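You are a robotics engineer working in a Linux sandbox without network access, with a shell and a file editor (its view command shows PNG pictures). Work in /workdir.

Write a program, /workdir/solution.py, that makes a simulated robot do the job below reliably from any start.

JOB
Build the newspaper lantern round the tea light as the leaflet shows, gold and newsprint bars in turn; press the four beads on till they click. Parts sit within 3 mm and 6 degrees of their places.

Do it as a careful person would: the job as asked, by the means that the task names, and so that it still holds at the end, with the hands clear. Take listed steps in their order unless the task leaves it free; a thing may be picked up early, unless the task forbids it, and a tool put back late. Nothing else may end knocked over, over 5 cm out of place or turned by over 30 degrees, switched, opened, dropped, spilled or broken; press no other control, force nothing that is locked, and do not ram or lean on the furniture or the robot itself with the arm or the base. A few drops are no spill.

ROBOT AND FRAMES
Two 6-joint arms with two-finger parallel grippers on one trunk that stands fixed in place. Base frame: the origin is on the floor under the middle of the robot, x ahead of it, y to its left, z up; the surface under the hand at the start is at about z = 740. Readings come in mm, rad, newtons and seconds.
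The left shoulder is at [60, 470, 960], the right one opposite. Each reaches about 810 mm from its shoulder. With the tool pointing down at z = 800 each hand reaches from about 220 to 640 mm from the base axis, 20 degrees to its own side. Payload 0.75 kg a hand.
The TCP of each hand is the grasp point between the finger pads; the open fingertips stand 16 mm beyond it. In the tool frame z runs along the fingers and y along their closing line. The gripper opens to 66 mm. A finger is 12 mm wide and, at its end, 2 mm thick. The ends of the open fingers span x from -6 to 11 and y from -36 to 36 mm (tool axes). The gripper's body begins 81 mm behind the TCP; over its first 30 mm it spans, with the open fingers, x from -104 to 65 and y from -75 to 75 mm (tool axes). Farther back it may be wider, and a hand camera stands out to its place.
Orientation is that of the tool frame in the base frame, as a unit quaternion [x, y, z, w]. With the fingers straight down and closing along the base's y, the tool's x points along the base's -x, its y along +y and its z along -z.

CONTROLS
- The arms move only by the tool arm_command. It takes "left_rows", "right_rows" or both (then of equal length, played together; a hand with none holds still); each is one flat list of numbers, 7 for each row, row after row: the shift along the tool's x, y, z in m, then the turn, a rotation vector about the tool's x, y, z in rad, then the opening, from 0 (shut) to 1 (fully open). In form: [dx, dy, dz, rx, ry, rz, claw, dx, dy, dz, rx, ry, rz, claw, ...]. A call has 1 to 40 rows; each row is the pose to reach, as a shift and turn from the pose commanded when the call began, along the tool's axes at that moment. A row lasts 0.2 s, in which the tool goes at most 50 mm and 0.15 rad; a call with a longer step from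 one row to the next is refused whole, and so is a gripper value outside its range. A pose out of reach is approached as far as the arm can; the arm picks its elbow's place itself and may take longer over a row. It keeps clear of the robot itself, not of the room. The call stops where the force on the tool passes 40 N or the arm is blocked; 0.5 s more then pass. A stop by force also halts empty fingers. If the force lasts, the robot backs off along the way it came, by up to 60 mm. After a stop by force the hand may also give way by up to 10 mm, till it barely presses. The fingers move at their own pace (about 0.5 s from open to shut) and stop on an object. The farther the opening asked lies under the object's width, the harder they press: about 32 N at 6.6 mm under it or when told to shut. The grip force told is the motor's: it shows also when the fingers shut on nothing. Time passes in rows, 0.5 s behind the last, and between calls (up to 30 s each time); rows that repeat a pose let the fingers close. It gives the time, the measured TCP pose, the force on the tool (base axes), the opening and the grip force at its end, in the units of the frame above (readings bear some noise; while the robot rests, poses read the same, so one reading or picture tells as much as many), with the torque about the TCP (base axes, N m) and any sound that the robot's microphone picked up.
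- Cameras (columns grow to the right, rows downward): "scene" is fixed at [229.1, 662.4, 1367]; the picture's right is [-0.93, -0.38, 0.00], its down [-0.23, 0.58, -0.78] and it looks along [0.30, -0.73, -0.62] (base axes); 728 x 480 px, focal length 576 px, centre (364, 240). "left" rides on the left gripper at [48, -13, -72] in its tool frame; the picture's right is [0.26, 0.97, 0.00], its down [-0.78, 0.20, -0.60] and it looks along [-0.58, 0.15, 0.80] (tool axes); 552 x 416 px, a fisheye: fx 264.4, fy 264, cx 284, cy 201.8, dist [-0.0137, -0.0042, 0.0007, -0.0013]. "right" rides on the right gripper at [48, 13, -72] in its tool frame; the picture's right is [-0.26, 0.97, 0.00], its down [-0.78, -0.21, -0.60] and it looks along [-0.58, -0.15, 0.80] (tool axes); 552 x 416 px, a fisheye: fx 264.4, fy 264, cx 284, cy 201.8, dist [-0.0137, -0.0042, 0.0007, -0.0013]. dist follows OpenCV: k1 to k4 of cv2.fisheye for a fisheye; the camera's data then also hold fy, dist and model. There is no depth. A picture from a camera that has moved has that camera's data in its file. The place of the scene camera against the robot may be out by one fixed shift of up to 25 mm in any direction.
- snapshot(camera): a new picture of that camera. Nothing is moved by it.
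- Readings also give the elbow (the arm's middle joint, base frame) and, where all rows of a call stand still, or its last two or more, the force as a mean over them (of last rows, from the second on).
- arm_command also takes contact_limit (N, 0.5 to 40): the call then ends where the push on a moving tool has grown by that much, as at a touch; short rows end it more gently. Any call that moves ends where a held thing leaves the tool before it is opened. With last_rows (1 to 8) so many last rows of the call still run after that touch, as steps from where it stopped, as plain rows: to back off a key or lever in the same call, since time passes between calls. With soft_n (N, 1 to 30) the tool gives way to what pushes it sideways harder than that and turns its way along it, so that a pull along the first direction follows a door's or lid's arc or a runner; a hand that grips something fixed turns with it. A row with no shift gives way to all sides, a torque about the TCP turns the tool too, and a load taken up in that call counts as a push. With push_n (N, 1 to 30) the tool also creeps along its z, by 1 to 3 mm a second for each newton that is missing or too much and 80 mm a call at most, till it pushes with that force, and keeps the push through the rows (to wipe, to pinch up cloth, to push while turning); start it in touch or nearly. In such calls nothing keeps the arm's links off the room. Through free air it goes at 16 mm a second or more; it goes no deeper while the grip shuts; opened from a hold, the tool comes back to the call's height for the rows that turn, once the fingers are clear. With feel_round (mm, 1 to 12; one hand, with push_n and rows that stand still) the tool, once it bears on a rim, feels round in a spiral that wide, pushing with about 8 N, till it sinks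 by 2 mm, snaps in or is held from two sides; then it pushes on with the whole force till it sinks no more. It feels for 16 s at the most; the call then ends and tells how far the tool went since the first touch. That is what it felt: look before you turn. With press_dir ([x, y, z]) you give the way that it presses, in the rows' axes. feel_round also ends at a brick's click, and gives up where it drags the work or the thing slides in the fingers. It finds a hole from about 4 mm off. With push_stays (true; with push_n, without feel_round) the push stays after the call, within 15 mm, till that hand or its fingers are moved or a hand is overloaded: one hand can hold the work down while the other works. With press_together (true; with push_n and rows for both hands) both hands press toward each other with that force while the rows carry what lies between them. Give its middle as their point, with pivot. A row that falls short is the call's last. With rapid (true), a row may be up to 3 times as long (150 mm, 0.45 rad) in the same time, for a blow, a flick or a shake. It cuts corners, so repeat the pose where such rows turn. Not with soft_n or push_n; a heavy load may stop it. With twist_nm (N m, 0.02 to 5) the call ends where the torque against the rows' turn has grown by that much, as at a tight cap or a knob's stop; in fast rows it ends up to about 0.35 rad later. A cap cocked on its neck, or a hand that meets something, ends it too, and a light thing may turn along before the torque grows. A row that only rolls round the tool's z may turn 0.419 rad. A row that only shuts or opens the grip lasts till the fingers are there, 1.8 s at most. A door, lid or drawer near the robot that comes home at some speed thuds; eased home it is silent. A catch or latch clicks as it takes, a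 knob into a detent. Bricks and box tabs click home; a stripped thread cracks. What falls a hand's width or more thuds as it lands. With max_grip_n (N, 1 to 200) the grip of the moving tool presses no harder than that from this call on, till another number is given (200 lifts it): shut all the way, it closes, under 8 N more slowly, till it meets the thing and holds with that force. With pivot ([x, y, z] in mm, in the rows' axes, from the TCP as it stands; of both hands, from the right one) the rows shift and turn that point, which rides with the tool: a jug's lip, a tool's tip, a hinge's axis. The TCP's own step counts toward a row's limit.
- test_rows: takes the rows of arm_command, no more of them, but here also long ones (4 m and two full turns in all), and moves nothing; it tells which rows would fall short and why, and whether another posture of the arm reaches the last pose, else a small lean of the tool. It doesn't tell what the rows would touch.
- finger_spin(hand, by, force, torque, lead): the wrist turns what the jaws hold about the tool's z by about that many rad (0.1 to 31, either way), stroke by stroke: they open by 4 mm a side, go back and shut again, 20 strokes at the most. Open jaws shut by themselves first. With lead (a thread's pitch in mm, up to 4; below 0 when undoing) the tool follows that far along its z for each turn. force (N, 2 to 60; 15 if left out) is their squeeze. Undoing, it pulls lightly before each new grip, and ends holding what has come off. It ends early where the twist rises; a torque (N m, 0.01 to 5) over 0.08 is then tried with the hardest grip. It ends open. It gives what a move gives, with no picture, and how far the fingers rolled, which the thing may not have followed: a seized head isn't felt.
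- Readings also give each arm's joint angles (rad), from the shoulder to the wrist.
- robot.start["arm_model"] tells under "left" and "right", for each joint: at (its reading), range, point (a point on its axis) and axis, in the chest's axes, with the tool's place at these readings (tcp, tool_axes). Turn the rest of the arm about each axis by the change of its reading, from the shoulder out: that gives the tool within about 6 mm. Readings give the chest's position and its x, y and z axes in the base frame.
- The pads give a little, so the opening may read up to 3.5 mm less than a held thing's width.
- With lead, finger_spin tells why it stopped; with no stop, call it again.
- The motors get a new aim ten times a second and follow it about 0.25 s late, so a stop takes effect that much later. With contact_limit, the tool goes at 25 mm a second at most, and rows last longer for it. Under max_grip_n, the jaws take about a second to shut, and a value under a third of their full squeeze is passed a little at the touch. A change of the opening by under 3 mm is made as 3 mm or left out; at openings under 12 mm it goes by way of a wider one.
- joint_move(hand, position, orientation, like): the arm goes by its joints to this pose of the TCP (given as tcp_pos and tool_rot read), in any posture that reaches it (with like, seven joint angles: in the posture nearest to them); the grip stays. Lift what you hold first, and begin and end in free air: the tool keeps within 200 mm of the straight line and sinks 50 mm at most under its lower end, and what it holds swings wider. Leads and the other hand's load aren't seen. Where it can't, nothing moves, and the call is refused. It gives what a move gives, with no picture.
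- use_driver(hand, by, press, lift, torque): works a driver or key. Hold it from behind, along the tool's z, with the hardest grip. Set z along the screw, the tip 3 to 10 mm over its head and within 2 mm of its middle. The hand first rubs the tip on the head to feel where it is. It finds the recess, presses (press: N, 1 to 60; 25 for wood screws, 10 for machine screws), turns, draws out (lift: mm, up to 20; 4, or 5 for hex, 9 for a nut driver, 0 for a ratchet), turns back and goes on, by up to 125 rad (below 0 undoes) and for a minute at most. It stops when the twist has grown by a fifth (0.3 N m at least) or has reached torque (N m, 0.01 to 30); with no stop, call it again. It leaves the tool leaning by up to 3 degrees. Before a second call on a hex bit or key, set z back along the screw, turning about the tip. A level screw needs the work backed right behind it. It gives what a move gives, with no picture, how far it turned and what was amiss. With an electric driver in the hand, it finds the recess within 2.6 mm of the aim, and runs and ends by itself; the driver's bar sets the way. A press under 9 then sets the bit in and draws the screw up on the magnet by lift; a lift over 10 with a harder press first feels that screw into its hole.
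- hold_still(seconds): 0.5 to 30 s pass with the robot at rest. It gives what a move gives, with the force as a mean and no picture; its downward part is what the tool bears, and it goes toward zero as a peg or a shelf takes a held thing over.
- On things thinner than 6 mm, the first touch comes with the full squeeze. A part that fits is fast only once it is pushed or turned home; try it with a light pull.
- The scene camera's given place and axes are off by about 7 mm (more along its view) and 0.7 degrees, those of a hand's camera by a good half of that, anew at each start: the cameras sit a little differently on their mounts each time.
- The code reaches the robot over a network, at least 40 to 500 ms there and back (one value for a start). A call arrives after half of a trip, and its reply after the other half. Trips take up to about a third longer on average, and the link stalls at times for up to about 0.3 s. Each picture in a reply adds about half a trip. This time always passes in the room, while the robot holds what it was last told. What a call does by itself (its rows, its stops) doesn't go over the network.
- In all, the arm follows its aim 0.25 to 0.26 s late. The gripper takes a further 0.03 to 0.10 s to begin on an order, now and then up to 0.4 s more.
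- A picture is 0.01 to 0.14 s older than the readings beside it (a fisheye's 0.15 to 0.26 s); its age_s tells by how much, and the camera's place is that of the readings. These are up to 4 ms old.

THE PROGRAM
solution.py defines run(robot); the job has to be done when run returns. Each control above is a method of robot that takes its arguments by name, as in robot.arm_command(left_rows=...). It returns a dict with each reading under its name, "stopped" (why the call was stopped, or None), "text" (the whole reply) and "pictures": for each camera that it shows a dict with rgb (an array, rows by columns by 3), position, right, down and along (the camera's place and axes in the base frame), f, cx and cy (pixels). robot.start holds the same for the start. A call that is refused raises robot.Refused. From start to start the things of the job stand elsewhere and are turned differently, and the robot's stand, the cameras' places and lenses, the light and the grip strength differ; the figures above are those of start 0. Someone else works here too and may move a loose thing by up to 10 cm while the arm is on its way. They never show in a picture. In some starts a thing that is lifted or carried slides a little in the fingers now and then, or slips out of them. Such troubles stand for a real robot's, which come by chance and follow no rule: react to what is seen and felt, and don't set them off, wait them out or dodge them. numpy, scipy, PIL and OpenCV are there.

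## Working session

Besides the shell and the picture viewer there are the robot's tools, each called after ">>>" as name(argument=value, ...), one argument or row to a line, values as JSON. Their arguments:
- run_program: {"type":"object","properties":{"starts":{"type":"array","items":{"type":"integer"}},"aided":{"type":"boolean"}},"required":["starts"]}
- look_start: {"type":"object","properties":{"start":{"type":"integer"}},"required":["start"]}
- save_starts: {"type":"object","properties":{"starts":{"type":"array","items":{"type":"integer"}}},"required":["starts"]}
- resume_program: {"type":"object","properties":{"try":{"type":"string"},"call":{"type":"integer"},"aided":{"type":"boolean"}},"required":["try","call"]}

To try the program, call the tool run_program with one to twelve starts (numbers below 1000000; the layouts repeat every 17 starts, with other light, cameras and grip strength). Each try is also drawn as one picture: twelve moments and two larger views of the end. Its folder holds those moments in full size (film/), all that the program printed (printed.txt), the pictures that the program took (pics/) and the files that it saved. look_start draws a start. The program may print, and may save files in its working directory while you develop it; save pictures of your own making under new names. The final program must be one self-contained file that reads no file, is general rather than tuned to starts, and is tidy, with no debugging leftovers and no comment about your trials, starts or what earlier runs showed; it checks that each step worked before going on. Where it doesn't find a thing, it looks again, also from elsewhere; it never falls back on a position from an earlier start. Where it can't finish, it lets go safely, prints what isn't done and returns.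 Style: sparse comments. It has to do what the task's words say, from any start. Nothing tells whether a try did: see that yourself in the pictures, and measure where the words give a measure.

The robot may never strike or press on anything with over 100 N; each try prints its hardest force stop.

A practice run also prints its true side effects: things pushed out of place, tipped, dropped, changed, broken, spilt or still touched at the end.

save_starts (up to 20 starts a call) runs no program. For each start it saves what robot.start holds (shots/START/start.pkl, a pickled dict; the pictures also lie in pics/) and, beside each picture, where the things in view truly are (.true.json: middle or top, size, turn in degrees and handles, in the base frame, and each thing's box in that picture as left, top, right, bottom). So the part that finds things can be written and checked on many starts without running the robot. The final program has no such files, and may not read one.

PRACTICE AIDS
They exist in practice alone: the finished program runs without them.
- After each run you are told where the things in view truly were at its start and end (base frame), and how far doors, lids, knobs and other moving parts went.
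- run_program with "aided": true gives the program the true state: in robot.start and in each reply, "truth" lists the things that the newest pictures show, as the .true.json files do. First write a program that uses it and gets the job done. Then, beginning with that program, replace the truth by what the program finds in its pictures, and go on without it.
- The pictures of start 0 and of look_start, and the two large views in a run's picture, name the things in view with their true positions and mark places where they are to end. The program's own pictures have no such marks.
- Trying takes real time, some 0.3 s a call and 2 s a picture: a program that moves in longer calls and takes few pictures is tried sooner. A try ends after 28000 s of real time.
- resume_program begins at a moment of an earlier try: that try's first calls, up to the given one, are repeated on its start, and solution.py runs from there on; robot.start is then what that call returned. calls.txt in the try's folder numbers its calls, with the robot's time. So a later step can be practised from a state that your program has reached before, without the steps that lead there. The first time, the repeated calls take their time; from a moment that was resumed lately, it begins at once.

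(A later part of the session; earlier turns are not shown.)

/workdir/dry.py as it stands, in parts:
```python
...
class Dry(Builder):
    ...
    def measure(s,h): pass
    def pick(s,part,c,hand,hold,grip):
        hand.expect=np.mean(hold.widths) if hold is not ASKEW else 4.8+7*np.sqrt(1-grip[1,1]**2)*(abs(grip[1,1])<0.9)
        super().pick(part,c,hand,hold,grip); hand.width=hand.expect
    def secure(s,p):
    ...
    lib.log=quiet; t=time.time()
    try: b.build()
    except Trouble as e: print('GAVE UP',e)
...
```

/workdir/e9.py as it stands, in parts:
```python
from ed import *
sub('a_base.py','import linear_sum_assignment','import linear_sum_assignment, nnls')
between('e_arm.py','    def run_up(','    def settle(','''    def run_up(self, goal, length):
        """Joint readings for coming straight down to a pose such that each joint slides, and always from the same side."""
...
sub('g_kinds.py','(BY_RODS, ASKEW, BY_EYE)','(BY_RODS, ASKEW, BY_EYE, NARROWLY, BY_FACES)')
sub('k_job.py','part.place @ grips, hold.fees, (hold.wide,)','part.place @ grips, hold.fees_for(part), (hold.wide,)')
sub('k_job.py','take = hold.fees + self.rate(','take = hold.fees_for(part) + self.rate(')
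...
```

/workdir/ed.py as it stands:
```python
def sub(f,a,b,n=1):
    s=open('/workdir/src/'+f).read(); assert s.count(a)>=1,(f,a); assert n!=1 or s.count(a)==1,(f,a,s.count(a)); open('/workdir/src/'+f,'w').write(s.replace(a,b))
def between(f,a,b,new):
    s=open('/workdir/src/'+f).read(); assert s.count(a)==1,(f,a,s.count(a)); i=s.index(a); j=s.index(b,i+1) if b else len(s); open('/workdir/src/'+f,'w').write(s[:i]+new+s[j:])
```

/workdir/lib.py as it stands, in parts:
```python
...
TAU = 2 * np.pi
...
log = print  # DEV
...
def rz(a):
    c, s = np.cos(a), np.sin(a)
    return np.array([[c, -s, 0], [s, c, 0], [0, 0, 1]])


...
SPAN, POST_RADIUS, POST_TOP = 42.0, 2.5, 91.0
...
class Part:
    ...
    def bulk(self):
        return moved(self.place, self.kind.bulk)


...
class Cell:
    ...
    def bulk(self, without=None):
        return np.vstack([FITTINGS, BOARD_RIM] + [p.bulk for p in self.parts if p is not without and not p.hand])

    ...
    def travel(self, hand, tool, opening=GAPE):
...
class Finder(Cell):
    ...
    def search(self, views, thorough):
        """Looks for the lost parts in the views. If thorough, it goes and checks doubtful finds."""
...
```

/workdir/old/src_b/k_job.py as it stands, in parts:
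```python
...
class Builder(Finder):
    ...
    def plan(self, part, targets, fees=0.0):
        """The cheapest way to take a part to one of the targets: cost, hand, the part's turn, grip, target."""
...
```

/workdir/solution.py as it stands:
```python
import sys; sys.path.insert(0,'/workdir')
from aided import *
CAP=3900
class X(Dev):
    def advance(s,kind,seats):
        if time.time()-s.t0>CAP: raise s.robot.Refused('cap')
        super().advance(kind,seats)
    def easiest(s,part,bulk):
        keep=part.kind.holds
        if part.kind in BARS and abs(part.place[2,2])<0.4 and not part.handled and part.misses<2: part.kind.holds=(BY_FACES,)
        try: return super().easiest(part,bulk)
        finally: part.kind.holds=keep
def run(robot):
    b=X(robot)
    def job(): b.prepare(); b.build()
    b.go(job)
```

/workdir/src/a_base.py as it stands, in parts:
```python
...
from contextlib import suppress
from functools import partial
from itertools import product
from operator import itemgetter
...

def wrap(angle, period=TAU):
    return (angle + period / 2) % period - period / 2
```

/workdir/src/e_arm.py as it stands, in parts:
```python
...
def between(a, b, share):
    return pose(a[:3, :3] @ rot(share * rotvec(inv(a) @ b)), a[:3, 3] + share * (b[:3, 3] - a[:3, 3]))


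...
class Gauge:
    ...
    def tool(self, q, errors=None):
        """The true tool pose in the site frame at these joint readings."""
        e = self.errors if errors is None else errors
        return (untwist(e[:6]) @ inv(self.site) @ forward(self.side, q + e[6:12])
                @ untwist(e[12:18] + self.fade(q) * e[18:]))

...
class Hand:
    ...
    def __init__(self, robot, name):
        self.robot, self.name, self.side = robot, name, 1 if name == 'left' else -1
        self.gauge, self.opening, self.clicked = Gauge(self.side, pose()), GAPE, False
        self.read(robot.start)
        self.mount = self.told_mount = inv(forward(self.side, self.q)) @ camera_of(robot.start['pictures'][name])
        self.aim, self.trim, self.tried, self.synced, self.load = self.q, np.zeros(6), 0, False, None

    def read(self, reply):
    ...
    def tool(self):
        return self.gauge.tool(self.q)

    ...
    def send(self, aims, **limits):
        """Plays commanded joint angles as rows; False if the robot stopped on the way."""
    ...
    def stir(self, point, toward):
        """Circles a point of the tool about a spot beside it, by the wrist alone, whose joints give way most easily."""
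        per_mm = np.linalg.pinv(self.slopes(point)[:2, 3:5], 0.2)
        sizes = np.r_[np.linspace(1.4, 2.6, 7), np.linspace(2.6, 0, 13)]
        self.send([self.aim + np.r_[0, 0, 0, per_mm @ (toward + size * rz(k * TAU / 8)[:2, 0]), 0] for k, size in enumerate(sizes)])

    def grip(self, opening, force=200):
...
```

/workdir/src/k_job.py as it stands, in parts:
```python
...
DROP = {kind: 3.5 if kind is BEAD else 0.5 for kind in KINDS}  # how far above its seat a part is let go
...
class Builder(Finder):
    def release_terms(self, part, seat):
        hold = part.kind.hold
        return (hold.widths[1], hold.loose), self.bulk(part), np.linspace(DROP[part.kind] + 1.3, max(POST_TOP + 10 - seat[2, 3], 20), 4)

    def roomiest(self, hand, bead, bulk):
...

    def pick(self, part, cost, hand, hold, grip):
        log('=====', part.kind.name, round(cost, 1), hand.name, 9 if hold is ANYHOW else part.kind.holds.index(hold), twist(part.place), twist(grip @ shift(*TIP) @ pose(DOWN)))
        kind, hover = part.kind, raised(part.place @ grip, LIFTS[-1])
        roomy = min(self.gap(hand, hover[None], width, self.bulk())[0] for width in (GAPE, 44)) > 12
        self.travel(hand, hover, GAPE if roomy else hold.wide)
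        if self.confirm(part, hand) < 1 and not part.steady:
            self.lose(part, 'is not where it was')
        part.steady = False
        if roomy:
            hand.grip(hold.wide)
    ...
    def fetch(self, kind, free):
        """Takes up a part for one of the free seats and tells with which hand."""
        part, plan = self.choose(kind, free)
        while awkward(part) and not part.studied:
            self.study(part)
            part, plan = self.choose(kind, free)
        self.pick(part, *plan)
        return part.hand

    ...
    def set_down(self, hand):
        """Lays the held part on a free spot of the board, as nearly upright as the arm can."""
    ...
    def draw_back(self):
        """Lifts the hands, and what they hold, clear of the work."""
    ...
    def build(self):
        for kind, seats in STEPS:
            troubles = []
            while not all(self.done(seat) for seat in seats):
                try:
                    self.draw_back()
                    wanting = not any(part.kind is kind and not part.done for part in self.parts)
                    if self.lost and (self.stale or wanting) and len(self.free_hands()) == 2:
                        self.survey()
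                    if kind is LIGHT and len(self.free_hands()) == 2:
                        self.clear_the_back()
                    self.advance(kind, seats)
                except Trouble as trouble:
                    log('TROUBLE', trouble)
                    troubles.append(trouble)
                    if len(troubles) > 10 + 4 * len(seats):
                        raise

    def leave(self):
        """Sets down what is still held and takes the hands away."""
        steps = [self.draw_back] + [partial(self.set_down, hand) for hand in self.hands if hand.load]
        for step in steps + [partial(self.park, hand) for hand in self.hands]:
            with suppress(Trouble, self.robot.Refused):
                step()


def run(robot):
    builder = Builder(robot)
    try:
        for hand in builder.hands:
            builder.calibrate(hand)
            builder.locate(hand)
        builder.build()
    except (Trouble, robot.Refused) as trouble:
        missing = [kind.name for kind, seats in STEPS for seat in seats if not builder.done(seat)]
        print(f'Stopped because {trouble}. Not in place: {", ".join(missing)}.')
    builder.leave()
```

```bash
cd /workdir; cat > e10.py <<'E'
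from ed import *
between('k_job.py','    def leave(self):','\n\ndef run(','''    def leave(self):
        """Sets down what is still held and takes the hands back to where they began."""
        for hand in self.hands * 3:
            with suppress(Trouble, self.robot.Refused):
                self.draw_back()
                if hand.load:
                    self.set_down(hand)
                if np.abs(hand.q - hand.home).max() > 0.1:
                    self.travel(hand, hand.gauge.tool(hand.home))
''')
sub('e_arm.py','''        self.aim, self.trim, self.tried, self.synced, self.load = self.q, np.zeros(6), 0, False, None
''','''        self.aim = self.home = self.q
        self.trim, self.tried, self.synced, self.load = np.zeros(6), 0, False, None
''')
sub('a_base.py','from functools import partial\n','')
E
python e10.py; grep -n partial src/*.py; python build.py; cat final.py; python final.py /tmp/sol.py; awk 'length>130{print FILENAME": "FNR": "length}' /tmp/sol.py; wc -l /tmp/sol.py; cat src/b_solids.py src/c_models.py src/d_view.py
```

```text
# src -> solution.py without the dev lines
import re,subprocess,sys
subprocess.run([sys.executable,'/workdir/build.py'])
L=open('/workdir/lib.py').read().split('\n'); out=[]
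for l in L:
    if l.rstrip().endswith('# DEV') or re.match(r'\s*log\(',l): continue
    out.append(l)
s='\n'.join(out)
assert not re.search(r'^\s*log\b',s,re.M)
compile(s,'solution.py','exec')
open(sys.argv[1] if len(sys.argv)>1 else '/workdir/solution.py','w').write(s)
print(len(out),'lines; long:',[(i+1,len(l)) for i,l in enumerate(out) if len(l)>132])
1988 lines; long: [(1557, 136)]
/tmp/sol.py: 704: 132
/tmp/sol.py: 1557: 136
1987 /tmp/sol.py


# ---------------------------------------------------------------- solids

class Cylinder:
    def __init__(self, start, end, radius, stuff, rims=True):
        start, end = np.array(start, float), np.array(end, float)
        self.centre, self.axis = (start + end) / 2, unit(end - start)
        self.half, self.radius = np.linalg.norm(end - start) / 2, radius
        self.stuff, self.rims = stuff, rims
        self.bound = np.hypot(self.half, radius)

    def hit(self, origin, rays):
        o = origin - self.centre
        oz, dz = o @ self.axis, rays @ self.axis
        dz = np.where(np.abs(dz) < 1e-9, 1e-9, dz)
        a = np.maximum(1 - dz * dz, 1e-12)
        b = rays @ o - oz * dz
        disc = b * b - a * (o @ o - oz * oz - self.radius ** 2)
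        root = np.sqrt(np.maximum(disc, 0))
        t0, t1 = (-self.half - oz) / dz, (self.half - oz) / dz
        near = np.maximum((-b - root) / a, np.minimum(t0, t1))
        far = np.minimum((-b + root) / a, np.maximum(t0, t1))
        return np.where((disc > 0) & (near < far) & (near > 0), near, np.inf)

    def outline(self, eye, step):
        o = eye - self.centre
        height = o @ self.axis
        flat = o - height * self.axis
        away = np.linalg.norm(flat)
        e1 = unit(flat) if away > 1e-6 else swing(UP, self.axis)[:, 0]
        e2 = np.cross(self.axis, e1)
        cos = min(self.radius / max(away, 1e-6), 1.0)
        points, tangents = [np.zeros((0, 3))], [np.zeros((0, 3))]
        if cos < 1:
            count = max(1, int(2 * self.half * away / (o @ o) / step))
            along = ((np.arange(count) + 0.5) / count * 2 - 1)[:, None] * self.half * self.axis
            for sign in (-1, 1):
                points.append(along + self.radius * (cos * e1 + sign * np.sqrt(1 - cos * cos) * e2))
                tangents.append(np.tile(self.axis, (count, 1)))
        if self.rims:
            count = max(8, int(TAU * self.radius / np.linalg.norm(o) / step))
            angles = (np.arange(count)[:, None] + 0.5) * TAU / count
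            for sign in (-1, 1):
                a = angles[(np.cos(angles[:, 0]) > cos) != (sign * height > self.half)]
                points.append(self.radius * (np.cos(a) * e1 + np.sin(a) * e2) + sign * self.half * self.axis)
                tangents.append(np.cos(a) * e2 - np.sin(a) * e1)
        return np.vstack(points) + self.centre, np.vstack(tangents)


class Ball:
    def __init__(self, centre, radius, stuff):
        self.centre, self.bound, self.stuff = np.array(centre, float), radius, stuff

    def hit(self, origin, rays):
        o = origin - self.centre
        b = rays @ o
        disc = b * b - o @ o + self.bound ** 2
        near = -b - np.sqrt(np.maximum(disc, 0))
        return np.where((disc > 0) & (near > 0), near, np.inf)

    def outline(self, eye, step):
        e1, e2, toward = swing(UP, eye - self.centre).T
        sin = min(self.bound / np.linalg.norm(eye - self.centre), 0.99)
        count = max(12, int(TAU * sin / step))
        a = np.arange(count)[:, None] * TAU / count
        rim = np.sqrt(1 - sin * sin) * (np.cos(a) * e1 + np.sin(a) * e2) + sin * toward
        return self.centre + self.bound * rim, np.cos(a) * e2 - np.sin(a) * e1


class Spot:
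    """The dark mouth of a hole."""

    def __init__(self, centre, normal, radius):
        self.centre, self.axes, self.bound, self.stuff = np.array(centre, float), swing(UP, normal), radius, HOLE

    def hit(self, origin, rays):
        o, normal = origin - self.centre, self.axes[:, 2]
        depth = -(o @ normal) / np.minimum(rays @ normal, -1e-9)
        return np.where((depth > 0) & (np.linalg.norm(o + depth[:, None] * rays, axis=1) < self.bound), depth - 0.1, np.inf)

    def outline(self, eye, step):
        e1, e2, normal = self.axes.T
        a = np.arange(10 if unit(eye - self.centre) @ normal > 0.4 else 0)[:, None] * TAU / 10
        return self.centre + self.bound * (np.cos(a) * e1 + np.sin(a) * e2), np.cos(a) * e2 - np.sin(a) * e1


class Hull:
    def __init__(self, corners, stuff):
        corners = np.array(corners, float)
        hull = ConvexHull(corners)
        self.corners, self.centre, self.stuff, self.planes = corners, corners.mean(0), stuff, hull.equations
        self.bound = np.linalg.norm(corners - self.centre, axis=1).max()
        self.edges = [(i, j, corners[np.delete(face, k)])
                      for i, face in enumerate(hull.simplices)
                      for k, j in enumerate(hull.neighbors[i]) if i < j]

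    def hit(self, origin, rays):
        slope = rays @ self.planes[:, :3].T
        slope = np.where(np.abs(slope) < 1e-9, 1e-9, slope)
        t = -(self.planes[:, :3] @ origin + self.planes[:, 3]) / slope
        near, far = np.where(slope < 0, t, -np.inf).max(1), np.where(slope > 0, t, np.inf).min(1)
        return np.where((near < far) & (near > 0), near, np.inf)

    def outline(self, eye, step):
        front = self.planes[:, :3] @ eye + self.planes[:, 3] > 0
        points, tangents = [np.zeros((0, 3))], [np.zeros((0, 3))]
        for i, j, (a, b) in self.edges:
            if front[i] != front[j]:
                share = np.linspace(0, 1, 33)
                rays = unit(a + share[:, None] * (b - a) - eye)
                swept = np.r_[0, np.cumsum(np.linalg.norm(np.diff(rays, axis=0), axis=1))]
                count = int(swept[-1] / step)
                share = np.interp((np.arange(count) + 0.5) / max(count, 1) * swept[-1], swept, share)
                points.append(a + share[:, None] * (b - a))
                tangents.append(np.tile(unit(b - a), (count, 1)))
        return np.vstack(points), np.vstack(tangents)


def box(xs, ys, zs, stuff):
    return Hull([(x, y, z) for x in xs for y in ys for z in zs], stuff)


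def hoop(radius, thickness, z, stuff, count=20):
    a = np.arange(count + 1) * TAU / count
    p = np.c_[radius * np.cos(a), radius * np.sin(a), np.full(count + 1, z)]
    return [Cylinder(p[i], p[i + 1], thickness / 2, stuff, rims=False) for i in range(count)]


def cast(bodies, origin, rays):
    """Depth, stuff and body index of what each ray meets first. A body is (solids, pose)."""
    depth = np.full(len(rays), np.inf)
    stuff, which = np.full(len(rays), UNKNOWN), np.full(len(rays), -1)
    for index, (solids, place) in enumerate(bodies):
        o, d = carry(inv(place), origin), rays @ place[:3, :3]
        for solid in solids:
            to = solid.centre - o
            near = np.flatnonzero(to @ to - np.maximum(d @ to, 0) ** 2 < solid.bound ** 2)
            if len(near):
                t = solid.hit(o, d[near])
                closer = t < depth[near]
                near = near[closer]
                depth[near], stuff[near], which[near] = t[closer], solid.stuff, index
    return depth, stuff, which


# ---------------------------------------------------------------- the things

BLUE, TABLE, BROWN, DOWEL, GOLD, NEWS, RED, GREEN, WHITE, BLACK, HOLE, UNKNOWN = range(12)
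# Looks of each stuff against the blue board: log(R/G), log(B/G), log(G).
LOOKS = np.array([(0, 0, 0), (0.36, -0.44, 0.27), (0.59, -0.5, -0.37), (0.4, -0.48, -0.04),
                  (0.41, -0.52, -0.15), (0.25, -0.23, 0.06), (0.8, -0.04, -0.7), (-0.58, -0.68, -0.2),
                  (0.23, -0.22, 0.37), (0.28, -0.24, -1.12), (0.38, -0.45, -1.3), (0.33, -0.38, 0.2)])

BOARD_THICK = 12.0
FOOT_HALF, FOOT_TOP = 60.0, 18.0
SPAN, POST_RADIUS, POST_TOP = 42.0, 2.5, 91.0
EYE_RADIUS, BAR_HEIGHT, BEAD_RADIUS = 10.0, 14.0, 9.0
POSTS = np.array([(x, y) for x in (-SPAN, SPAN) for y in (-SPAN, SPAN)])

# The site frame lies on the board's top under the middle of the foot, x along the board's short side.
TABLE_TOP = [box((-400, 500), (-700, 700), (-40, -BOARD_THICK), TABLE)]
BOARD = [box((-160, 120), (-280, 280), (-0.5, 0), BLUE)]
FOOT = ([box((-FOOT_HALF, FOOT_HALF), (-FOOT_HALF, FOOT_HALF), (0, FOOT_TOP), BROWN)]
        + [Cylinder((x, y, FOOT_TOP), (x, y, POST_TOP - POST_RADIUS), POST_RADIUS, DOWEL, rims=False) for x, y in POSTS]
        + [Ball((x, y, POST_TOP - POST_RADIUS), POST_RADIUS, DOWEL) for x, y in POSTS]
        + hoop(23, 4.5, FOOT_TOP + 2, GOLD))
PEGS = [Cylinder((*p, 0), (*p, 10), 3.3, DOWEL) for a in (-64, 64) for b in (-35, 35) for p in ((a, b), (b, a))]


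def finger(side, sections):
    return Hull([(x, side * y, z) for z, xs, ys in sections for x in xs for y in ys], BLACK)


FINGER_END = [(16, (-0.4, 9.4), (0, 0.8)), (-30, (-16.4, 19.1), (4.3, 20.1))]
FINGER_ROOT = [(-30.5, (-17, 18), (4.4, 20)), (-46, (-22, 30), (5, 24)), (-56, (-24, 32), (5, 24)), (-80, (-20, 22), (5, 24))]
FINGERS = {side: [finger(side, FINGER_END), finger(side, FINGER_ROOT)] for side in (-1, 1)}


def finger_bodies(tool, width):
    return [(FINGERS[side], tool @ shift(y=side * width / 2)) for side in (-1, 1)]


# ---------------------------------------------------------------- pictures

GREENNESS = np.float32([-0.45, 1, -0.55])


def blur(image, sigma):
    return cv2.GaussianBlur(np.float32(image), (0, 0), sigma)


class View:
    """A fisheye picture with the camera's pose in the site frame."""

    def __init__(self, picture, camera):
        self.camera = camera
        self.focal = np.array([picture['f'], picture.get('fy', picture['f'])], float)
        self.centre = np.array([picture['cx'], picture['cy']], float)
        self.dist = np.array(picture['dist'], float)
        self.rgb = np.asarray(picture['rgb'], np.float32)
        logs = np.log(blur(self.rgb, 0.6) + 4)
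        self.looks = np.dstack([logs[..., 0] - logs[..., 1], logs[..., 2] - logs[..., 1], logs[..., 1]])
        lit = self.looks[::3, ::3][self.looks[::3, ::3, 2] > 4.2]
        blueness = lit[:, 1] - lit[:, 0]
        self.blue = np.median(lit[blueness > np.percentile(blueness, 97) - 0.12], 0)
        red, blue, level = (self.blue + LOOKS).T
        self.colours = np.exp(level[:, None] + np.c_[red, 0 * red, blue])
        self.level, self.maps = self.looks[..., 2] - self.blue[2], {}
        # Greenness is blind to white highlights; its shade is that of the light which falls on a green thing.
        balanced = np.float32(self.rgb / self.colours[WHITE] * self.colours[WHITE, 1])
        self.green, self.shade = balanced @ GREENNESS, np.log(np.maximum(balanced ** 2.2 @ GREENNESS, 0) + 200) / 2.2
        gripper = np.uint8((self.level < -0.55) & (self.likeness(BLACK, 0.15) > 0.3))
        self.free = 1 - np.float32(cv2.dilate(cv2.morphologyEx(gripper, cv2.MORPH_OPEN, np.ones((15, 15))), np.ones((11, 11))))

    def likeness(self, stuff, tolerance):
        return np.exp(-0.5 * np.sum((self.looks[..., :2] - self.blue[:2] - LOOKS[stuff, :2]) ** 2, -1) / tolerance ** 2)

    def evidence(self, kind):
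        """How much each pixel looks like a kind of part. Gold differs from the table's wood by its fine grain."""
        if kind not in self.maps:
            stuffs = {solid.stuff for solid in kind.shape}
            found = [self.likeness(stuff, tolerance) for stuff, tolerance in
                     ((NEWS, 0.1), (WHITE, 0.1), (GREEN, 0.3), (RED, 0.25)) if stuff in stuffs]
            if kind.shape[0].stuff == GOLD:
                golden = cv2.erode(self.likeness(GOLD, 0.16), np.ones((3, 3))) ** 3 + 1e-4
                mean = blur(self.level * golden, 2.5) / blur(golden, 2.5)
                grain = blur(np.abs(self.level - mean) * golden, 1.5) / blur(golden, 1.5)
                found.append(self.likeness(GOLD, 0.16) * np.clip((grain - 0.015) / 0.04, 0, 1))
            lit = 1 if kind in (BEAD, CROWN) else np.clip((blur(self.level, 1) + 0.95) / 0.4, 0, 1)
            self.maps[kind] = blur(np.max(found, 0) * lit, 1.2)
        return self.maps[kind]

    def pixels(self, rays):
        d = rays @ self.camera[:3, :3]
        r = np.maximum(np.hypot(d[..., 0], d[..., 1]), 1e-9)
        angle = np.arctan2(r, d[..., 2])
        bent = angle * np.polyval(np.r_[self.dist[::-1], 1], np.minimum(angle, 1.4) ** 2)
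        return self.centre + self.focal * d[..., :2] * (bent / r)[..., None]

    def project(self, points):
        return self.pixels(np.asarray(points, float) - self.camera[:3, 3])

    def shows(self, pixels, margin=2):
        size = np.array(self.rgb.shape[1::-1])
        return (np.all((pixels > margin) & (pixels < size - 1 - margin), -1)
                & (np.linalg.norm(pixels - self.centre, axis=-1) < 0.98 * self.focal[0] - margin))

    @staticmethod
    def sample(image, pixels):
        grid = np.ascontiguousarray(pixels, np.float32)
        return cv2.remap(np.float32(image), grid, None, cv2.INTER_LINEAR, borderMode=cv2.BORDER_REPLICATE)


class Edges:
    """The outline points of a body that a view should show, and how well each offset across them fits."""

    CHROMA = np.array([1.0, 1.0, 0.35])
    STEP = 0.5

    def __init__(self, view, solids, place, others, reach, spacing=4.0):
        eye, focal = view.camera[:3, 3], view.focal[0]
        local = carry(inv(place), eye)
        points, outs, inner = [], [], []
        for solid in solids:
            p, tangent = solid.outline(local, spacing / focal)
            out = unit(np.cross(p - local, tangent))
            points.append(p)
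            outs.append(out * np.sign(np.sum(out * (p - solid.centre), 1))[:, None])
            inner.append(np.full(len(p), solid.stuff))
        points, outs, inner = carry(place, np.vstack(points)), np.vstack(outs) @ place[:3, :3].T, np.hstack(inner)
        keep = view.shows(view.project(points), 4)
        points, outs, inner = points[keep], outs[keep], inner[keep]
        far, rays = np.linalg.norm(points - eye, axis=1), unit(points - eye)
        sides = np.cross(rays, outs)
        probes = [(1, 0), (3, 0), (-1.5, 0), (1.5, 2.5), (1.5, -2.5)]
        probes = unit(np.vstack([rays + (a * outs + b * sides) / focal for a, b in probes]))
        depth, stuff, which = (a.reshape(5, -1) for a in cast([(solids, place)] + others, eye, probes))
        outer = stuff[0]
        contrast = (LOOKS[outer] - LOOKS[inner]) * self.CHROMA
        beyond = np.where(inner == HOLE, which == 0, (depth > far - 1) | (stuff == TABLE))
        keep = (np.all(beyond[[0, 1, 3, 4]], 0) & (stuff[1] == outer)
                & (which[2] == 0) & (stuff[2] == inner) & (np.linalg.norm(contrast, axis=1) > 0.13))
        self.points, self.outs, self.inner, self.outer = points[keep], outs[keep], inner[keep], outer[keep]
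        self.scale, contrast = focal / far[keep], contrast[keep]
        self.offsets = np.arange(-reach - 4, reach + 4.1, self.STEP)
        self.score = np.zeros((keep.sum(), len(self.offsets)))
        if not keep.any():
            return
        lines = rays[keep, None] + outs[keep, None] * self.offsets[:, None] / focal
        grids = [view.pixels(lines + k * sides[keep, None] / focal) for k in (-1.3, 0, 1.3)]
        looks = sum(view.sample(view.looks, grid) for grid in grids) / 3 * self.CHROMA
        size = np.linalg.norm(contrast, axis=1)[:, None]
        slope = gaussian_filter1d(np.einsum('nsc,nc->ns', looks, contrast), 2, 1, order=1) / size ** 2
        self.score = np.clip(slope * 7.5, 0, 1.3) * view.shows(grids[1])
        # For the exact place, a mix of the channels that is blind to the shading of the inner stuff.
        inside, outside = view.colours[self.inner], view.colours[self.outer]
        blind = outside - unit(inside) * np.sum(outside * unit(inside), 1)[:, None]
        distinct = np.linalg.norm(blind, axis=1) > 0.07 * np.linalg.norm(outside, axis=1)
        mix = np.where((distinct & (self.inner < BLACK))[:, None], blind, outside - inside)
        profile = np.einsum('nsc,nc->ns', sum(view.sample(view.rgb, grid) for grid in grids), mix)
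        self.sharp = np.maximum(gaussian_filter1d(profile, 2, 1, order=1), 0)
        self.trust = np.minimum(size[:, 0] / 0.45, 1) ** 2

    def peaks(self, expected, width):
        """The best edge near each expected offset, and its strength."""
        rows = np.arange(len(self.score))
        top = np.zeros_like(self.score)
        top[:, 1:-1] = self.score[:, 1:-1] * ((self.score[:, 1:-1] >= self.score[:, :-2])
                                              & (self.score[:, 1:-1] >= self.score[:, 2:]))
        k = np.argmax(np.minimum(top, 0.8) * np.exp(-0.5 * ((self.offsets - expected[:, None]) / (2 * width)) ** 2), 1)
        strength = np.minimum(top[rows, k], 0.8) / 0.8
        near = np.exp(-0.5 * ((np.arange(len(self.offsets)) - k[:, None]) / 4.0) ** 2)
        k = np.clip(np.argmax(self.sharp * near * (self.score > 0.1), 1), 1, len(self.offsets) - 2)
        a, b, c = (self.sharp[rows, k + i] for i in (-1, 0, 1))
        fine = np.clip((a - c) / np.minimum(2 * (a - 2 * b + c), -1e-6), -1, 1)
        return self.offsets[k] + self.STEP * fine, strength


class Fit:
    """A body's pose fitted to views. Its spread holds for shifts and turns of a frame (hinge) fixed in the body."""

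    def __init__(self, sights, guess, spread, reaches=(10, 4), prior=None, hinge=np.eye(4)):
        prior = guess if prior is None else prior
        self.spread = np.diag(np.square(spread)) if np.ndim(spread) == 1 else spread
        stiffness = np.linalg.inv(self.spread)
        self.place, self.cover, self.count = guess, 0.0, 0
        for reach in reaches:
            self.edges = [Edges(view, solids, self.place, others, reach) for view, solids, others in sights]
            edges = [e for e in self.edges if len(e.points)]
            if not edges:
                self.cover, self.count = 0.0, 0
                return
            back = inv(self.place @ hinge)
            points = carry(back, np.vstack([e.points for e in edges]))
            outs = np.vstack([e.outs for e in edges]) @ back[:3, :3].T
            slopes = np.c_[outs, np.cross(points, outs)] * np.hstack([e.scale for e in edges])[:, None]
            trust = np.hstack([e.trust for e in edges])
            cuts = np.cumsum([len(e.points) for e in edges])[:-1]
            pull, move = twist(back @ prior @ hinge), np.zeros(6)
            for width in np.geomspace(reach * 0.6, max(0.7, reach / 8), 7):
                expected = slopes @ move
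                found, strength = np.hstack([e.peaks(x, width) for e, x in zip(edges, np.split(expected, cuts))])
                weight = trust * strength ** 2 / (1 + ((found - expected) / width) ** 2) ** 2 / (1 + width ** 2)
                normal = slopes.T @ (slopes * weight[:, None]) + stiffness
                move = np.linalg.solve(normal, slopes.T @ (weight * found) + stiffness @ pull)
            self.place = self.place @ hinge @ untwist(move) @ inv(hinge)
            self.misses = found - slopes @ move
            self.good = (np.abs(self.misses) < 1.5) & (strength > 0.4)
            self.count, self.spread = int(self.good.sum()), np.linalg.inv(normal)
            self.cover = float(trust @ self.good / trust.sum())
```

```bash
cd /workdir; sed -n '704p;1557p' /tmp/sol.py; cat > e11.py <<'E'
from ed import *
sub('k_job.py',"                except Trouble as trouble:\n                    log(","                except (Trouble, self.robot.Refused) as trouble:\n                    log(")
sub('k_job.py',"""        return (hold.widths[1], hold.loose), self.bulk(part), np.linspace(DROP[part.kind] + 1.3, max(POST_TOP + 10 - seat[2, 3], 20), 4)
""","""        rises = np.linspace(DROP[part.kind] + 1.3, max(POST_TOP + 10 - seat[2, 3], 20), 4)
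        return (hold.widths[1], hold.loose), self.bulk(part), rises
""")
sub('k_job.py',"""    def release_terms(self, part, seat):
""","""    def release_terms(self, part, seat):
        \"\"\"The openings, obstacles and heights by which a tool pose at a seat is rated.\"\"\"
""")
sub('e_arm.py',"""        self.send([self.aim + np.r_[0, 0, 0, per_mm @ (toward + size * rz(k * TAU / 8)[:2, 0]), 0] for k, size in enumerate(sizes)])
""","""        moves = [toward + size * rz(k * TAU / 8)[:2, 0] for k, size in enumerate(sizes)]
        self.send([self.aim + np.r_[0, 0, 0, per_mm @ move, 0] for move in moves])
""")
E
python e11.py; python final.py /tmp/sol.py; cat > unused.py <<'E'
import ast,sys,collections,re
src=open(sys.argv[1]).read(); t=ast.parse(src)
loads=collections.Counter(); stores=set()
for n in ast.walk(t):
    if isinstance(n,ast.Name): (loads.update([n.id]) if isinstance(n.ctx,ast.Load) else None)
    if isinstance(n,ast.Attribute): (loads.update([n.attr]) if isinstance(n.ctx,ast.Load) else stores.add(n.attr))
    if isinstance(n,(ast.FunctionDef,ast.ClassDef)): stores.add(n.name)
    if isinstance(n,ast.alias): stores.add((n.asname or n.name).split('.')[0])
for n in t.body:
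    if isinstance(n,ast.Assign): stores|={x.id for tg in n.targets for x in ast.walk(tg) if isinstance(x,ast.Name)}
print('global/attr unused:',sorted(s for s in stores if not loads[s]))
for f in ast.walk(t):
    if isinstance(f,ast.FunctionDef):
        st={x.id for x in ast.walk(f) if isinstance(x,ast.Name) and isinstance(x.ctx,ast.Store)}|{a.arg for a in f.args.args}
        ld={x.id for x in ast.walk(f) if isinstance(x,ast.Name) and isinstance(x.ctx,ast.Load)}
        u=st-ld-{'_','self'}
        if u: print(f.name,f.lineno,u)
print([l.strip() for l in src.split('\n') if re.search(r'\b(log|print|open|pickle|truth)\(',l) and 'np.log' not in l])
E
python unused.py /tmp/sol.py
```

```text
        self.send([self.aim + np.r_[0, 0, 0, per_mm @ (toward + size * rz(k * TAU / 8)[:2, 0]), 0] for k, size in enumerate(sizes)])
        return (hold.widths[1], hold.loose), self.bulk(part), np.linspace(DROP[part.kind] + 1.3, max(POST_TOP + 10 - seat[2, 3], 20), 4)
1991 lines; long: []
global/attr unused: ['__init__', 'run', 'wrap']
outline 186 {'step'}
pick 1634 {'cost'}
['# Looks of each stuff against the blue board: log(R/G), log(B/G), log(G).', 'print(f\'Stopped because {trouble}. Not in place: {", ".join(missing)}.\')']
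```

```bash
cd /workdir; cat > e12.py <<'E'
from ed import *
sub('a_base.py','''

def wrap(angle, period=TAU):
    return (angle + period / 2) % period - period / 2
''','')
sub('k_job.py','''    def pick(self, part, cost, hand, hold, grip):
        log('=====', part.kind.name, round(cost, 1),''','''    def pick(self, part, plan):
        """Takes a part up and checks that the fingers have it."""
        _, hand, hold, grip = plan
        log('=====', part.kind.name, round(plan[0], 1),''')
sub('k_job.py','self.pick(part, *plan)','self.pick(part, plan)',2)
E
python e12.py; sed -i 's/def pick(s,part,c,hand,hold,grip):/def pick(s,part,plan):\n        c,hand,hold,grip=plan/; s/super().pick(part,c,hand,hold,grip)/super().pick(part,plan)/; s/^    try: b.build()/    try: b.build(); b.leave(); print([h.q-h.home for h in b.hands])/' dry.py; python final.py; python unused.py solution.py; sed -n 88,108p solution.py; (OMP_NUM_THREADS=1 timeout 400 python dry.py 14 > d1.txt 2>&1 &) ; OMP_NUM_THREADS=1 timeout 400 python dry.py 15 > d2.txt 2>&1; sleep 10; cut -c1-170 d1.txt d2.txt
```

```text
1989 lines; long: []
global/attr unused: ['__init__', 'run']
outline 182 {'step'}
['# Looks of each stuff against the blue board: log(R/G), log(B/G), log(G).', 'print(f\'Stopped because {trouble}. Not in place: {", ".join(missing)}.\')']
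    return rot(unit(axis) * np.arccos(np.clip(np.dot(unit(a), unit(b)), -1, 1)))


def yaw_of(m):
    return np.arctan2(m[1, 0], m[0, 0])


def roll_of(m):
    return np.arctan2(m[2, 1], m[2, 2])


def tilt_of(m):
    return np.arccos(np.clip(m[2, 2], -1, 1))


# ---------------------------------------------------------------- solids

class Cylinder:
    def __init__(self, start, end, radius, stuff, rims=True):
        start, end = np.array(start, float), np.array(end, float)
        self.centre, self.axis = (start + end) / 2, unit(end - start)
#### layout 15 14 [(0, 0), (0, 0), (0, 0), (0, 0)] 10s
[array([-0., -0.,  0., -0.,  0., -0.]), array([-0., -0.,  0., -0.,  0., -0.])]
25s
```

```bash
cd /workdir; sleep 20; cut -c1-170 d1.txt; mkdir -p old/final1; cp src/*.py solution.py old/final1/; md5sum solution.py; head -22 solution.py
```

```text
#### layout 14 14 [(0, 0), (0, 0), (0, 0), (0, 0)] 9s
[array([ 0., -0., -0., -0.,  0., -0.]), array([-0., -0., -0.,  0.,  0., -0.])]
41s
4f492081eded6935862e07cc26ece911  solution.py
"""Builds the newspaper lantern: tea light, four layers of bars, crown, four beads.

The hand cameras do all the seeing: outlines of solid models are fitted to their pictures, which
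tells where the parts are and how far each arm truly is from its readings. Units are mm and rad.
"""
import re
import time
from contextlib import suppress
from itertools import product
from operator import itemgetter

import cv2
import numpy as np
from scipy.ndimage import gaussian_filter1d
from scipy.optimize import linear_sum_assignment, nnls
from scipy.spatial import ConvexHull, cKDTree
from scipy.spatial.distance import cdist
from scipy.spatial.transform import Rotation

TAU = 2 * np.pi
UP = np.array([0.0, 0.0, 1.0])
first = itemgetter(0)
```

>>> run_program(
  starts=[200,201,202,203],
)

```text
start 200: the program ran to its end; ended at 1393 s after 678 calls; force stops 0; side effects: ln bar3 broken; picture: runs/038_start200/film.png
truly, at the start (base frame, mm): battery tea light middle [483.0, -274.0, 770.0], turned -103.0 degrees; gold bar middle [413.0, 95.0, 759.0], turned 0.0 degrees; gold bar middle [450.0, -203.0, 759.0], turned -178.0 degrees; newsprint bar middle [573.0, 107.0, 759.0], turned -163.0 degrees; newsprint bar middle [579.0, -214.0, 759.0], turned 81.0 degrees; gold bar middle [389.0, 166.0, 759.0], turned -152.0 degrees; gold bar middle [423.0, -113.0, 759.0], turned 173.0 degrees; newsprint bar middle [403.0, 276.0, 756.0], turned 29.0 degrees; newsprint bar middle [578.0, -314.0, 750.0], turned 179.0 degrees; bangle crown middle [573.0, 251.0, 756.0], turned -111.0 degrees; top bead middle [560.0, -117.0, 760.0], turned -35.0 degrees; top bead middle [433.0, -275.0, 760.0], turned 47.0 degrees; top bead middle [416.0, -12.0, 760.0], turned -97.0 degrees; top bead middle [381.0, -240.0, 760.0], turned 74.0 degrees; lantern foot middle [508.0, -10.0, 797.0], turned -90.0 degrees; blue work board middle [488.0, -10.0, 751.0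], turned -90.0 degrees
truly, at the end (base frame, mm): battery tea light middle [507.0, -9.0, 788.0], turned 121.0 degrees; gold bar middle [466.0, -9.0, 805.0], turned 90.0 degrees; gold bar middle [550.0, -9.0, 805.0], turned 90.0 degrees; newsprint bar middle [508.0, 34.0, 819.0], turned -179.0 degrees; newsprint bar middle [508.0, -51.0, 791.0], turned 0.0 degrees; gold bar middle [466.0, -9.0, 777.0], turned -90.0 degrees; gold bar middle [550.0, -9.0, 777.0], turned -90.0 degrees; newsprint bar middle [508.0, 33.0, 791.0], turned -180.0 degrees; newsprint bar middle [508.0, -51.0, 819.0], turned -180.0 degrees; bangle crown middle [508.0, -9.0, 830.0], turned -90.0 degrees; top bead middle [466.0, -51.0, 843.0], turned -61.0 degrees; top bead middle [466.0, 33.0, 843.0], turned -172.0 degrees; top bead middle [550.0, 33.0, 843.0], turned -177.0 degrees; top bead middle [550.0, -51.0, 843.0], turned -73.0 degrees; lantern foot middle [508.0, -9.0, 797.0], turned -90.0 degrees; blue work board middle [488.0, -10.0, 751.0], turned -90.0 degrees

start 201: the program ran to its end; ended at 1386 s after 546 calls; force stops 0; side effects: none; picture: runs/038_start201/film.png
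truly, at the start (base frame, mm): battery tea light middle [560.0, -98.0, 770.0], turned 133.0 degrees; gold bar middle [322.0, -31.0, 759.0], turned 100.0 degrees; gold bar middle [363.0, -265.0, 759.0], turned 0.0 degrees; newsprint bar middle [363.0, 95.0, 759.0], turned 0.0 degrees; newsprint bar middle [331.0, -116.0, 759.0], turned -178.0 degrees; gold bar middle [363.0, 145.0, 759.0], turned 0.0 degrees; gold bar middle [363.0, -165.0, 759.0], turned 0.0 degrees; newsprint bar middle [375.0, 230.0, 756.0], turned 95.0 degrees; newsprint bar middle [346.0, -214.0, 759.0], turned 176.0 degrees; bangle crown middle [538.0, -213.0, 756.0], turned 98.0 degrees; top bead middle [448.0, -274.0, 760.0], turned 1.0 degrees; top bead middle [368.0, -54.0, 760.0], turned -62.0 degrees; top bead middle [415.0, -325.0, 760.0], turned -83.0 degrees; top bead middle [368.0, -332.0, 760.0], turned 73.0 degrees; lantern foot middle [458.0, -60.0, 797.0], turned -90.0 degrees; blue work board middle [438.0, -60.0, 751.0], turned -90.0 degrees
truly, at the end (base frame, mm): battery tea light middle [457.0, -60.0, 788.0], turned 178.0 degrees; gold bar middle [500.0, -61.0, 805.0], turned 89.0 degrees; gold bar middle [500.0, -61.0, 777.0], turned -91.0 degrees; newsprint bar middle [458.0, -18.0, 819.0], turned -1.0 degrees; newsprint bar middle [457.0, -102.0, 791.0], turned 179.0 degrees; gold bar middle [417.0, -59.0, 805.0], turned 89.0 degrees; gold bar middle [416.0, -60.0, 777.0], turned 89.0 degrees; newsprint bar middle [458.0, -18.0, 791.0], turned -1.0 degrees; newsprint bar middle [458.0, -102.0, 819.0], turned 179.0 degrees; bangle crown middle [458.0, -60.0, 830.0], turned 89.0 degrees; top bead middle [500.0, -102.0, 843.0], turned 154.0 degrees; top bead middle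 [416.0, -18.0, 843.0], turned -61.0 degrees; top bead middle [500.0, -18.0, 843.0], turned 141.0 degrees; top bead middle [416.0, -102.0, 843.0], turned 78.0 degrees; lantern foot middle [458.0, -60.0, 797.0], turned -90.0 degrees; blue work board middle [438.0, -60.0, 751.0], turned -90.0 degrees

start 202: the program ran to its end; ended at 1094 s after 515 calls; force stops 0; side effects: none; picture: runs/038_start202/film.png
truly, at the start (base frame, mm): battery tea light middle [605.0, -219.0, 770.0], turned 12.0 degrees; gold bar middle [413.0, 95.0, 759.0], turned 0.0 degrees; gold bar middle [413.0, -215.0, 759.0], turned 0.0 degrees; newsprint bar middle [420.0, 151.0, 759.0], turned 9.0 degrees; newsprint bar middle [412.0, -37.0, 759.0], turned 87.0 degrees; gold bar middle [413.0, 195.0, 759.0], turned 0.0 degrees; gold bar middle [419.0, -144.0, 759.0], turned -174.0 degrees; newsprint bar middle [413.0, 245.0, 759.0], turned 0.0 degrees; newsprint bar middle [413.0, -265.0, 759.0], turned 0.0 degrees; bangle crown middle [581.0, 182.0, 756.0], turned -88.0 degrees; top bead middle [618.0, -85.0, 760.0], turned -167.0 degrees; top bead middle [377.0, -77.0, 760.0], turned -100.0 degrees; top bead middle [406.0, -304.0, 748.0], turned -126.0 degrees; top bead middle [625.0, 79.0, 760.0], turned 46.0 degrees; lantern foot middle [508.0, -10.0, 797.0], turned -90.0 degrees; blue work board middle [488.0, -10.0, 751.0], turned -90.0 degrees
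truly, at the end (base frame, mm): battery tea light middle [508.0, -10.0, 788.0], turned 71.0 degrees; gold bar middle [466.0, -9.0, 777.0], turned -90.0 degrees; gold bar middle [551.0, -9.0, 805.0], turned 90.0 degrees; newsprint bar middle [508.0, 33.0, 819.0], turned -180.0 degrees; newsprint bar middle [508.0, -51.0, 819.0], turned 0.0 degrees; gold bar middle [466.0, -9.0, 805.0], turned 90.0 degrees; gold bar middle [550.0, -9.0, 777.0], turned -90.0 degrees; newsprint bar middle [508.0, 32.0, 791.0], turned -180.0 degrees; newsprint bar middle [508.0, -51.0, 791.0], turned -180.0 degrees; bangle crown middle [508.0, -9.0, 830.0], turned -90.0 degrees; top bead middle [551.0, -51.0, 843.0], turned 123.0 degrees; top bead middle [466.0, 32.0, 843.0], turned -111.0 degrees; top bead middle [467.0, -52.0, 843.0], turned 30.0 degrees; top bead middle [550.0, 33.0, 843.0], turned 29.0 degrees; lantern foot middle [508.0, -10.0, 797.0], turned -90.0 degrees; blue work board middle [488.0, -10.0, 751.0], turned -90.0 degrees

start 203: the program ran to its end; ended at 1272 s after 582 calls; force stops 0; side effects: none; picture: runs/038_start203/film.png
truly, at the start (base frame, mm): battery tea light middle [407.0, 117.0, 770.0], turned 20.0 degrees; gold bar middle [557.0, 279.0, 754.0], turned 4.0 degrees; gold bar middle [470.0, -296.0, 757.0], turned 95.0 degrees; newsprint bar middle [412.0, 188.0, 759.0], turned -173.0 degrees; newsprint bar middle [413.0, -165.0, 759.0], turned 0.0 degrees; gold bar middle [380.0, 54.0, 759.0], turned -170.0 degrees; gold bar middle [503.0, -149.0, 759.0], turned -75.0 degrees; newsprint bar middle [407.0, 277.0, 754.0], turned 8.0 degrees; newsprint bar middle [370.0, -292.0, 758.0], turned 140.0 degrees; bangle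 crown middle [581.0, 134.0, 756.0], turned 72.0 degrees; top bead middle [624.0, -71.0, 760.0], turned 86.0 degrees; top bead middle [578.0, -122.0, 760.0], turned -67.0 degrees; top bead middle [357.0, -34.0, 760.0], turned -47.0 degrees; top bead middle [552.0, -251.0, 760.0], turned -54.0 degrees; lantern foot middle [508.0, -10.0, 797.0], turned -90.0 degrees; blue work board middle [488.0, -10.0, 751.0], turned -90.0 degrees
truly, at the end (base frame, mm): battery tea light middle [508.0, -9.0, 788.0], turned -130.0 degrees; gold bar middle [550.0, -9.0, 805.0], turned -89.0 degrees; gold bar middle [467.0, -10.0, 777.0], turned 91.0 degrees; newsprint bar middle [507.0, 32.0, 791.0], turned 1.0 degrees; newsprint bar middle [509.0, -52.0, 819.0], turned -179.0 degrees; gold bar middle [550.0, -9.0, 777.0], turned -89.0 degrees; gold bar middle [467.0, -10.0, 805.0], turned -89.0 degrees; newsprint bar middle [507.0, 32.0, 819.0], turned -179.0 degrees; newsprint bar middle [508.0, -51.0, 791.0], turned 1.0 degrees; bangle crown middle [508.0, -10.0, 830.0], turned 1.0 degrees; top bead middle [551.0, -51.0, 843.0], turned 110.0 degrees; top bead middle [466.0, 32.0, 843.0], turned -56.0 degrees; top bead middle [550.0, 33.0, 843.0], turned -4.0 degrees; top bead middle [467.0, -52.0, 843.0], turned -7.0 degrees; lantern foot middle [508.0, -10.0, 797.0], turned -89.0 degrees; blue work board middle [488.0, -10.0, 751.0], turned -90.0 degrees
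```

```bash
cd /workdir; ls runs/038_start200 | head; ls runs/038_start200/pics | wc -l; ls runs/038_start200/film; head -30 runs/038_start200/calls.txt | cut -c1-260; cat runs/038_start200/printed.txt; ls runs/038_start200/pics | head -8
```

```text
calls.txt
film
film.png
pics
printed.txt
solution.py
504
00_0s.png
01_47s.png
02_102s.png
03_157s.png
04_221s.png
05_337s.png
06_471s.png
07_724s.png
08_846s.png
09_995s.png
10_1228s.png
11_1393s.png
1 1.2 s arm_command
2 1.6 s snapshot
3 2.6 s arm_command
4 3.8 s arm_command
5 4.3 s snapshot
6 5.7 s arm_command
7 6.8 s joint_move
8 10.2 s arm_command
9 10.7 s snapshot
10 15.0 s arm_command
11 15.4 s snapshot
12 18.8 s arm_command
13 19.2 s snapshot
14 22.6 s arm_command
15 23.1 s snapshot
16 24.0 s joint_move
17 27.6 s arm_command
18 28.0 s snapshot
19 32.3 s arm_command
20 32.8 s snapshot
21 36.1 s arm_command
22 36.5 s snapshot
23 39.6 s arm_command
24 40.1 s snapshot
25 47.3 s arm_command
26 47.7 s snapshot
27 52.0 s arm_command
28 52.5 s snapshot
29 61.1 s arm_command
30 61.6 s snapshot
000_left.json
000_left.png
000_right.json
000_right.png
000_scene.json
000_scene.png
002_left.json
002_left.png
```

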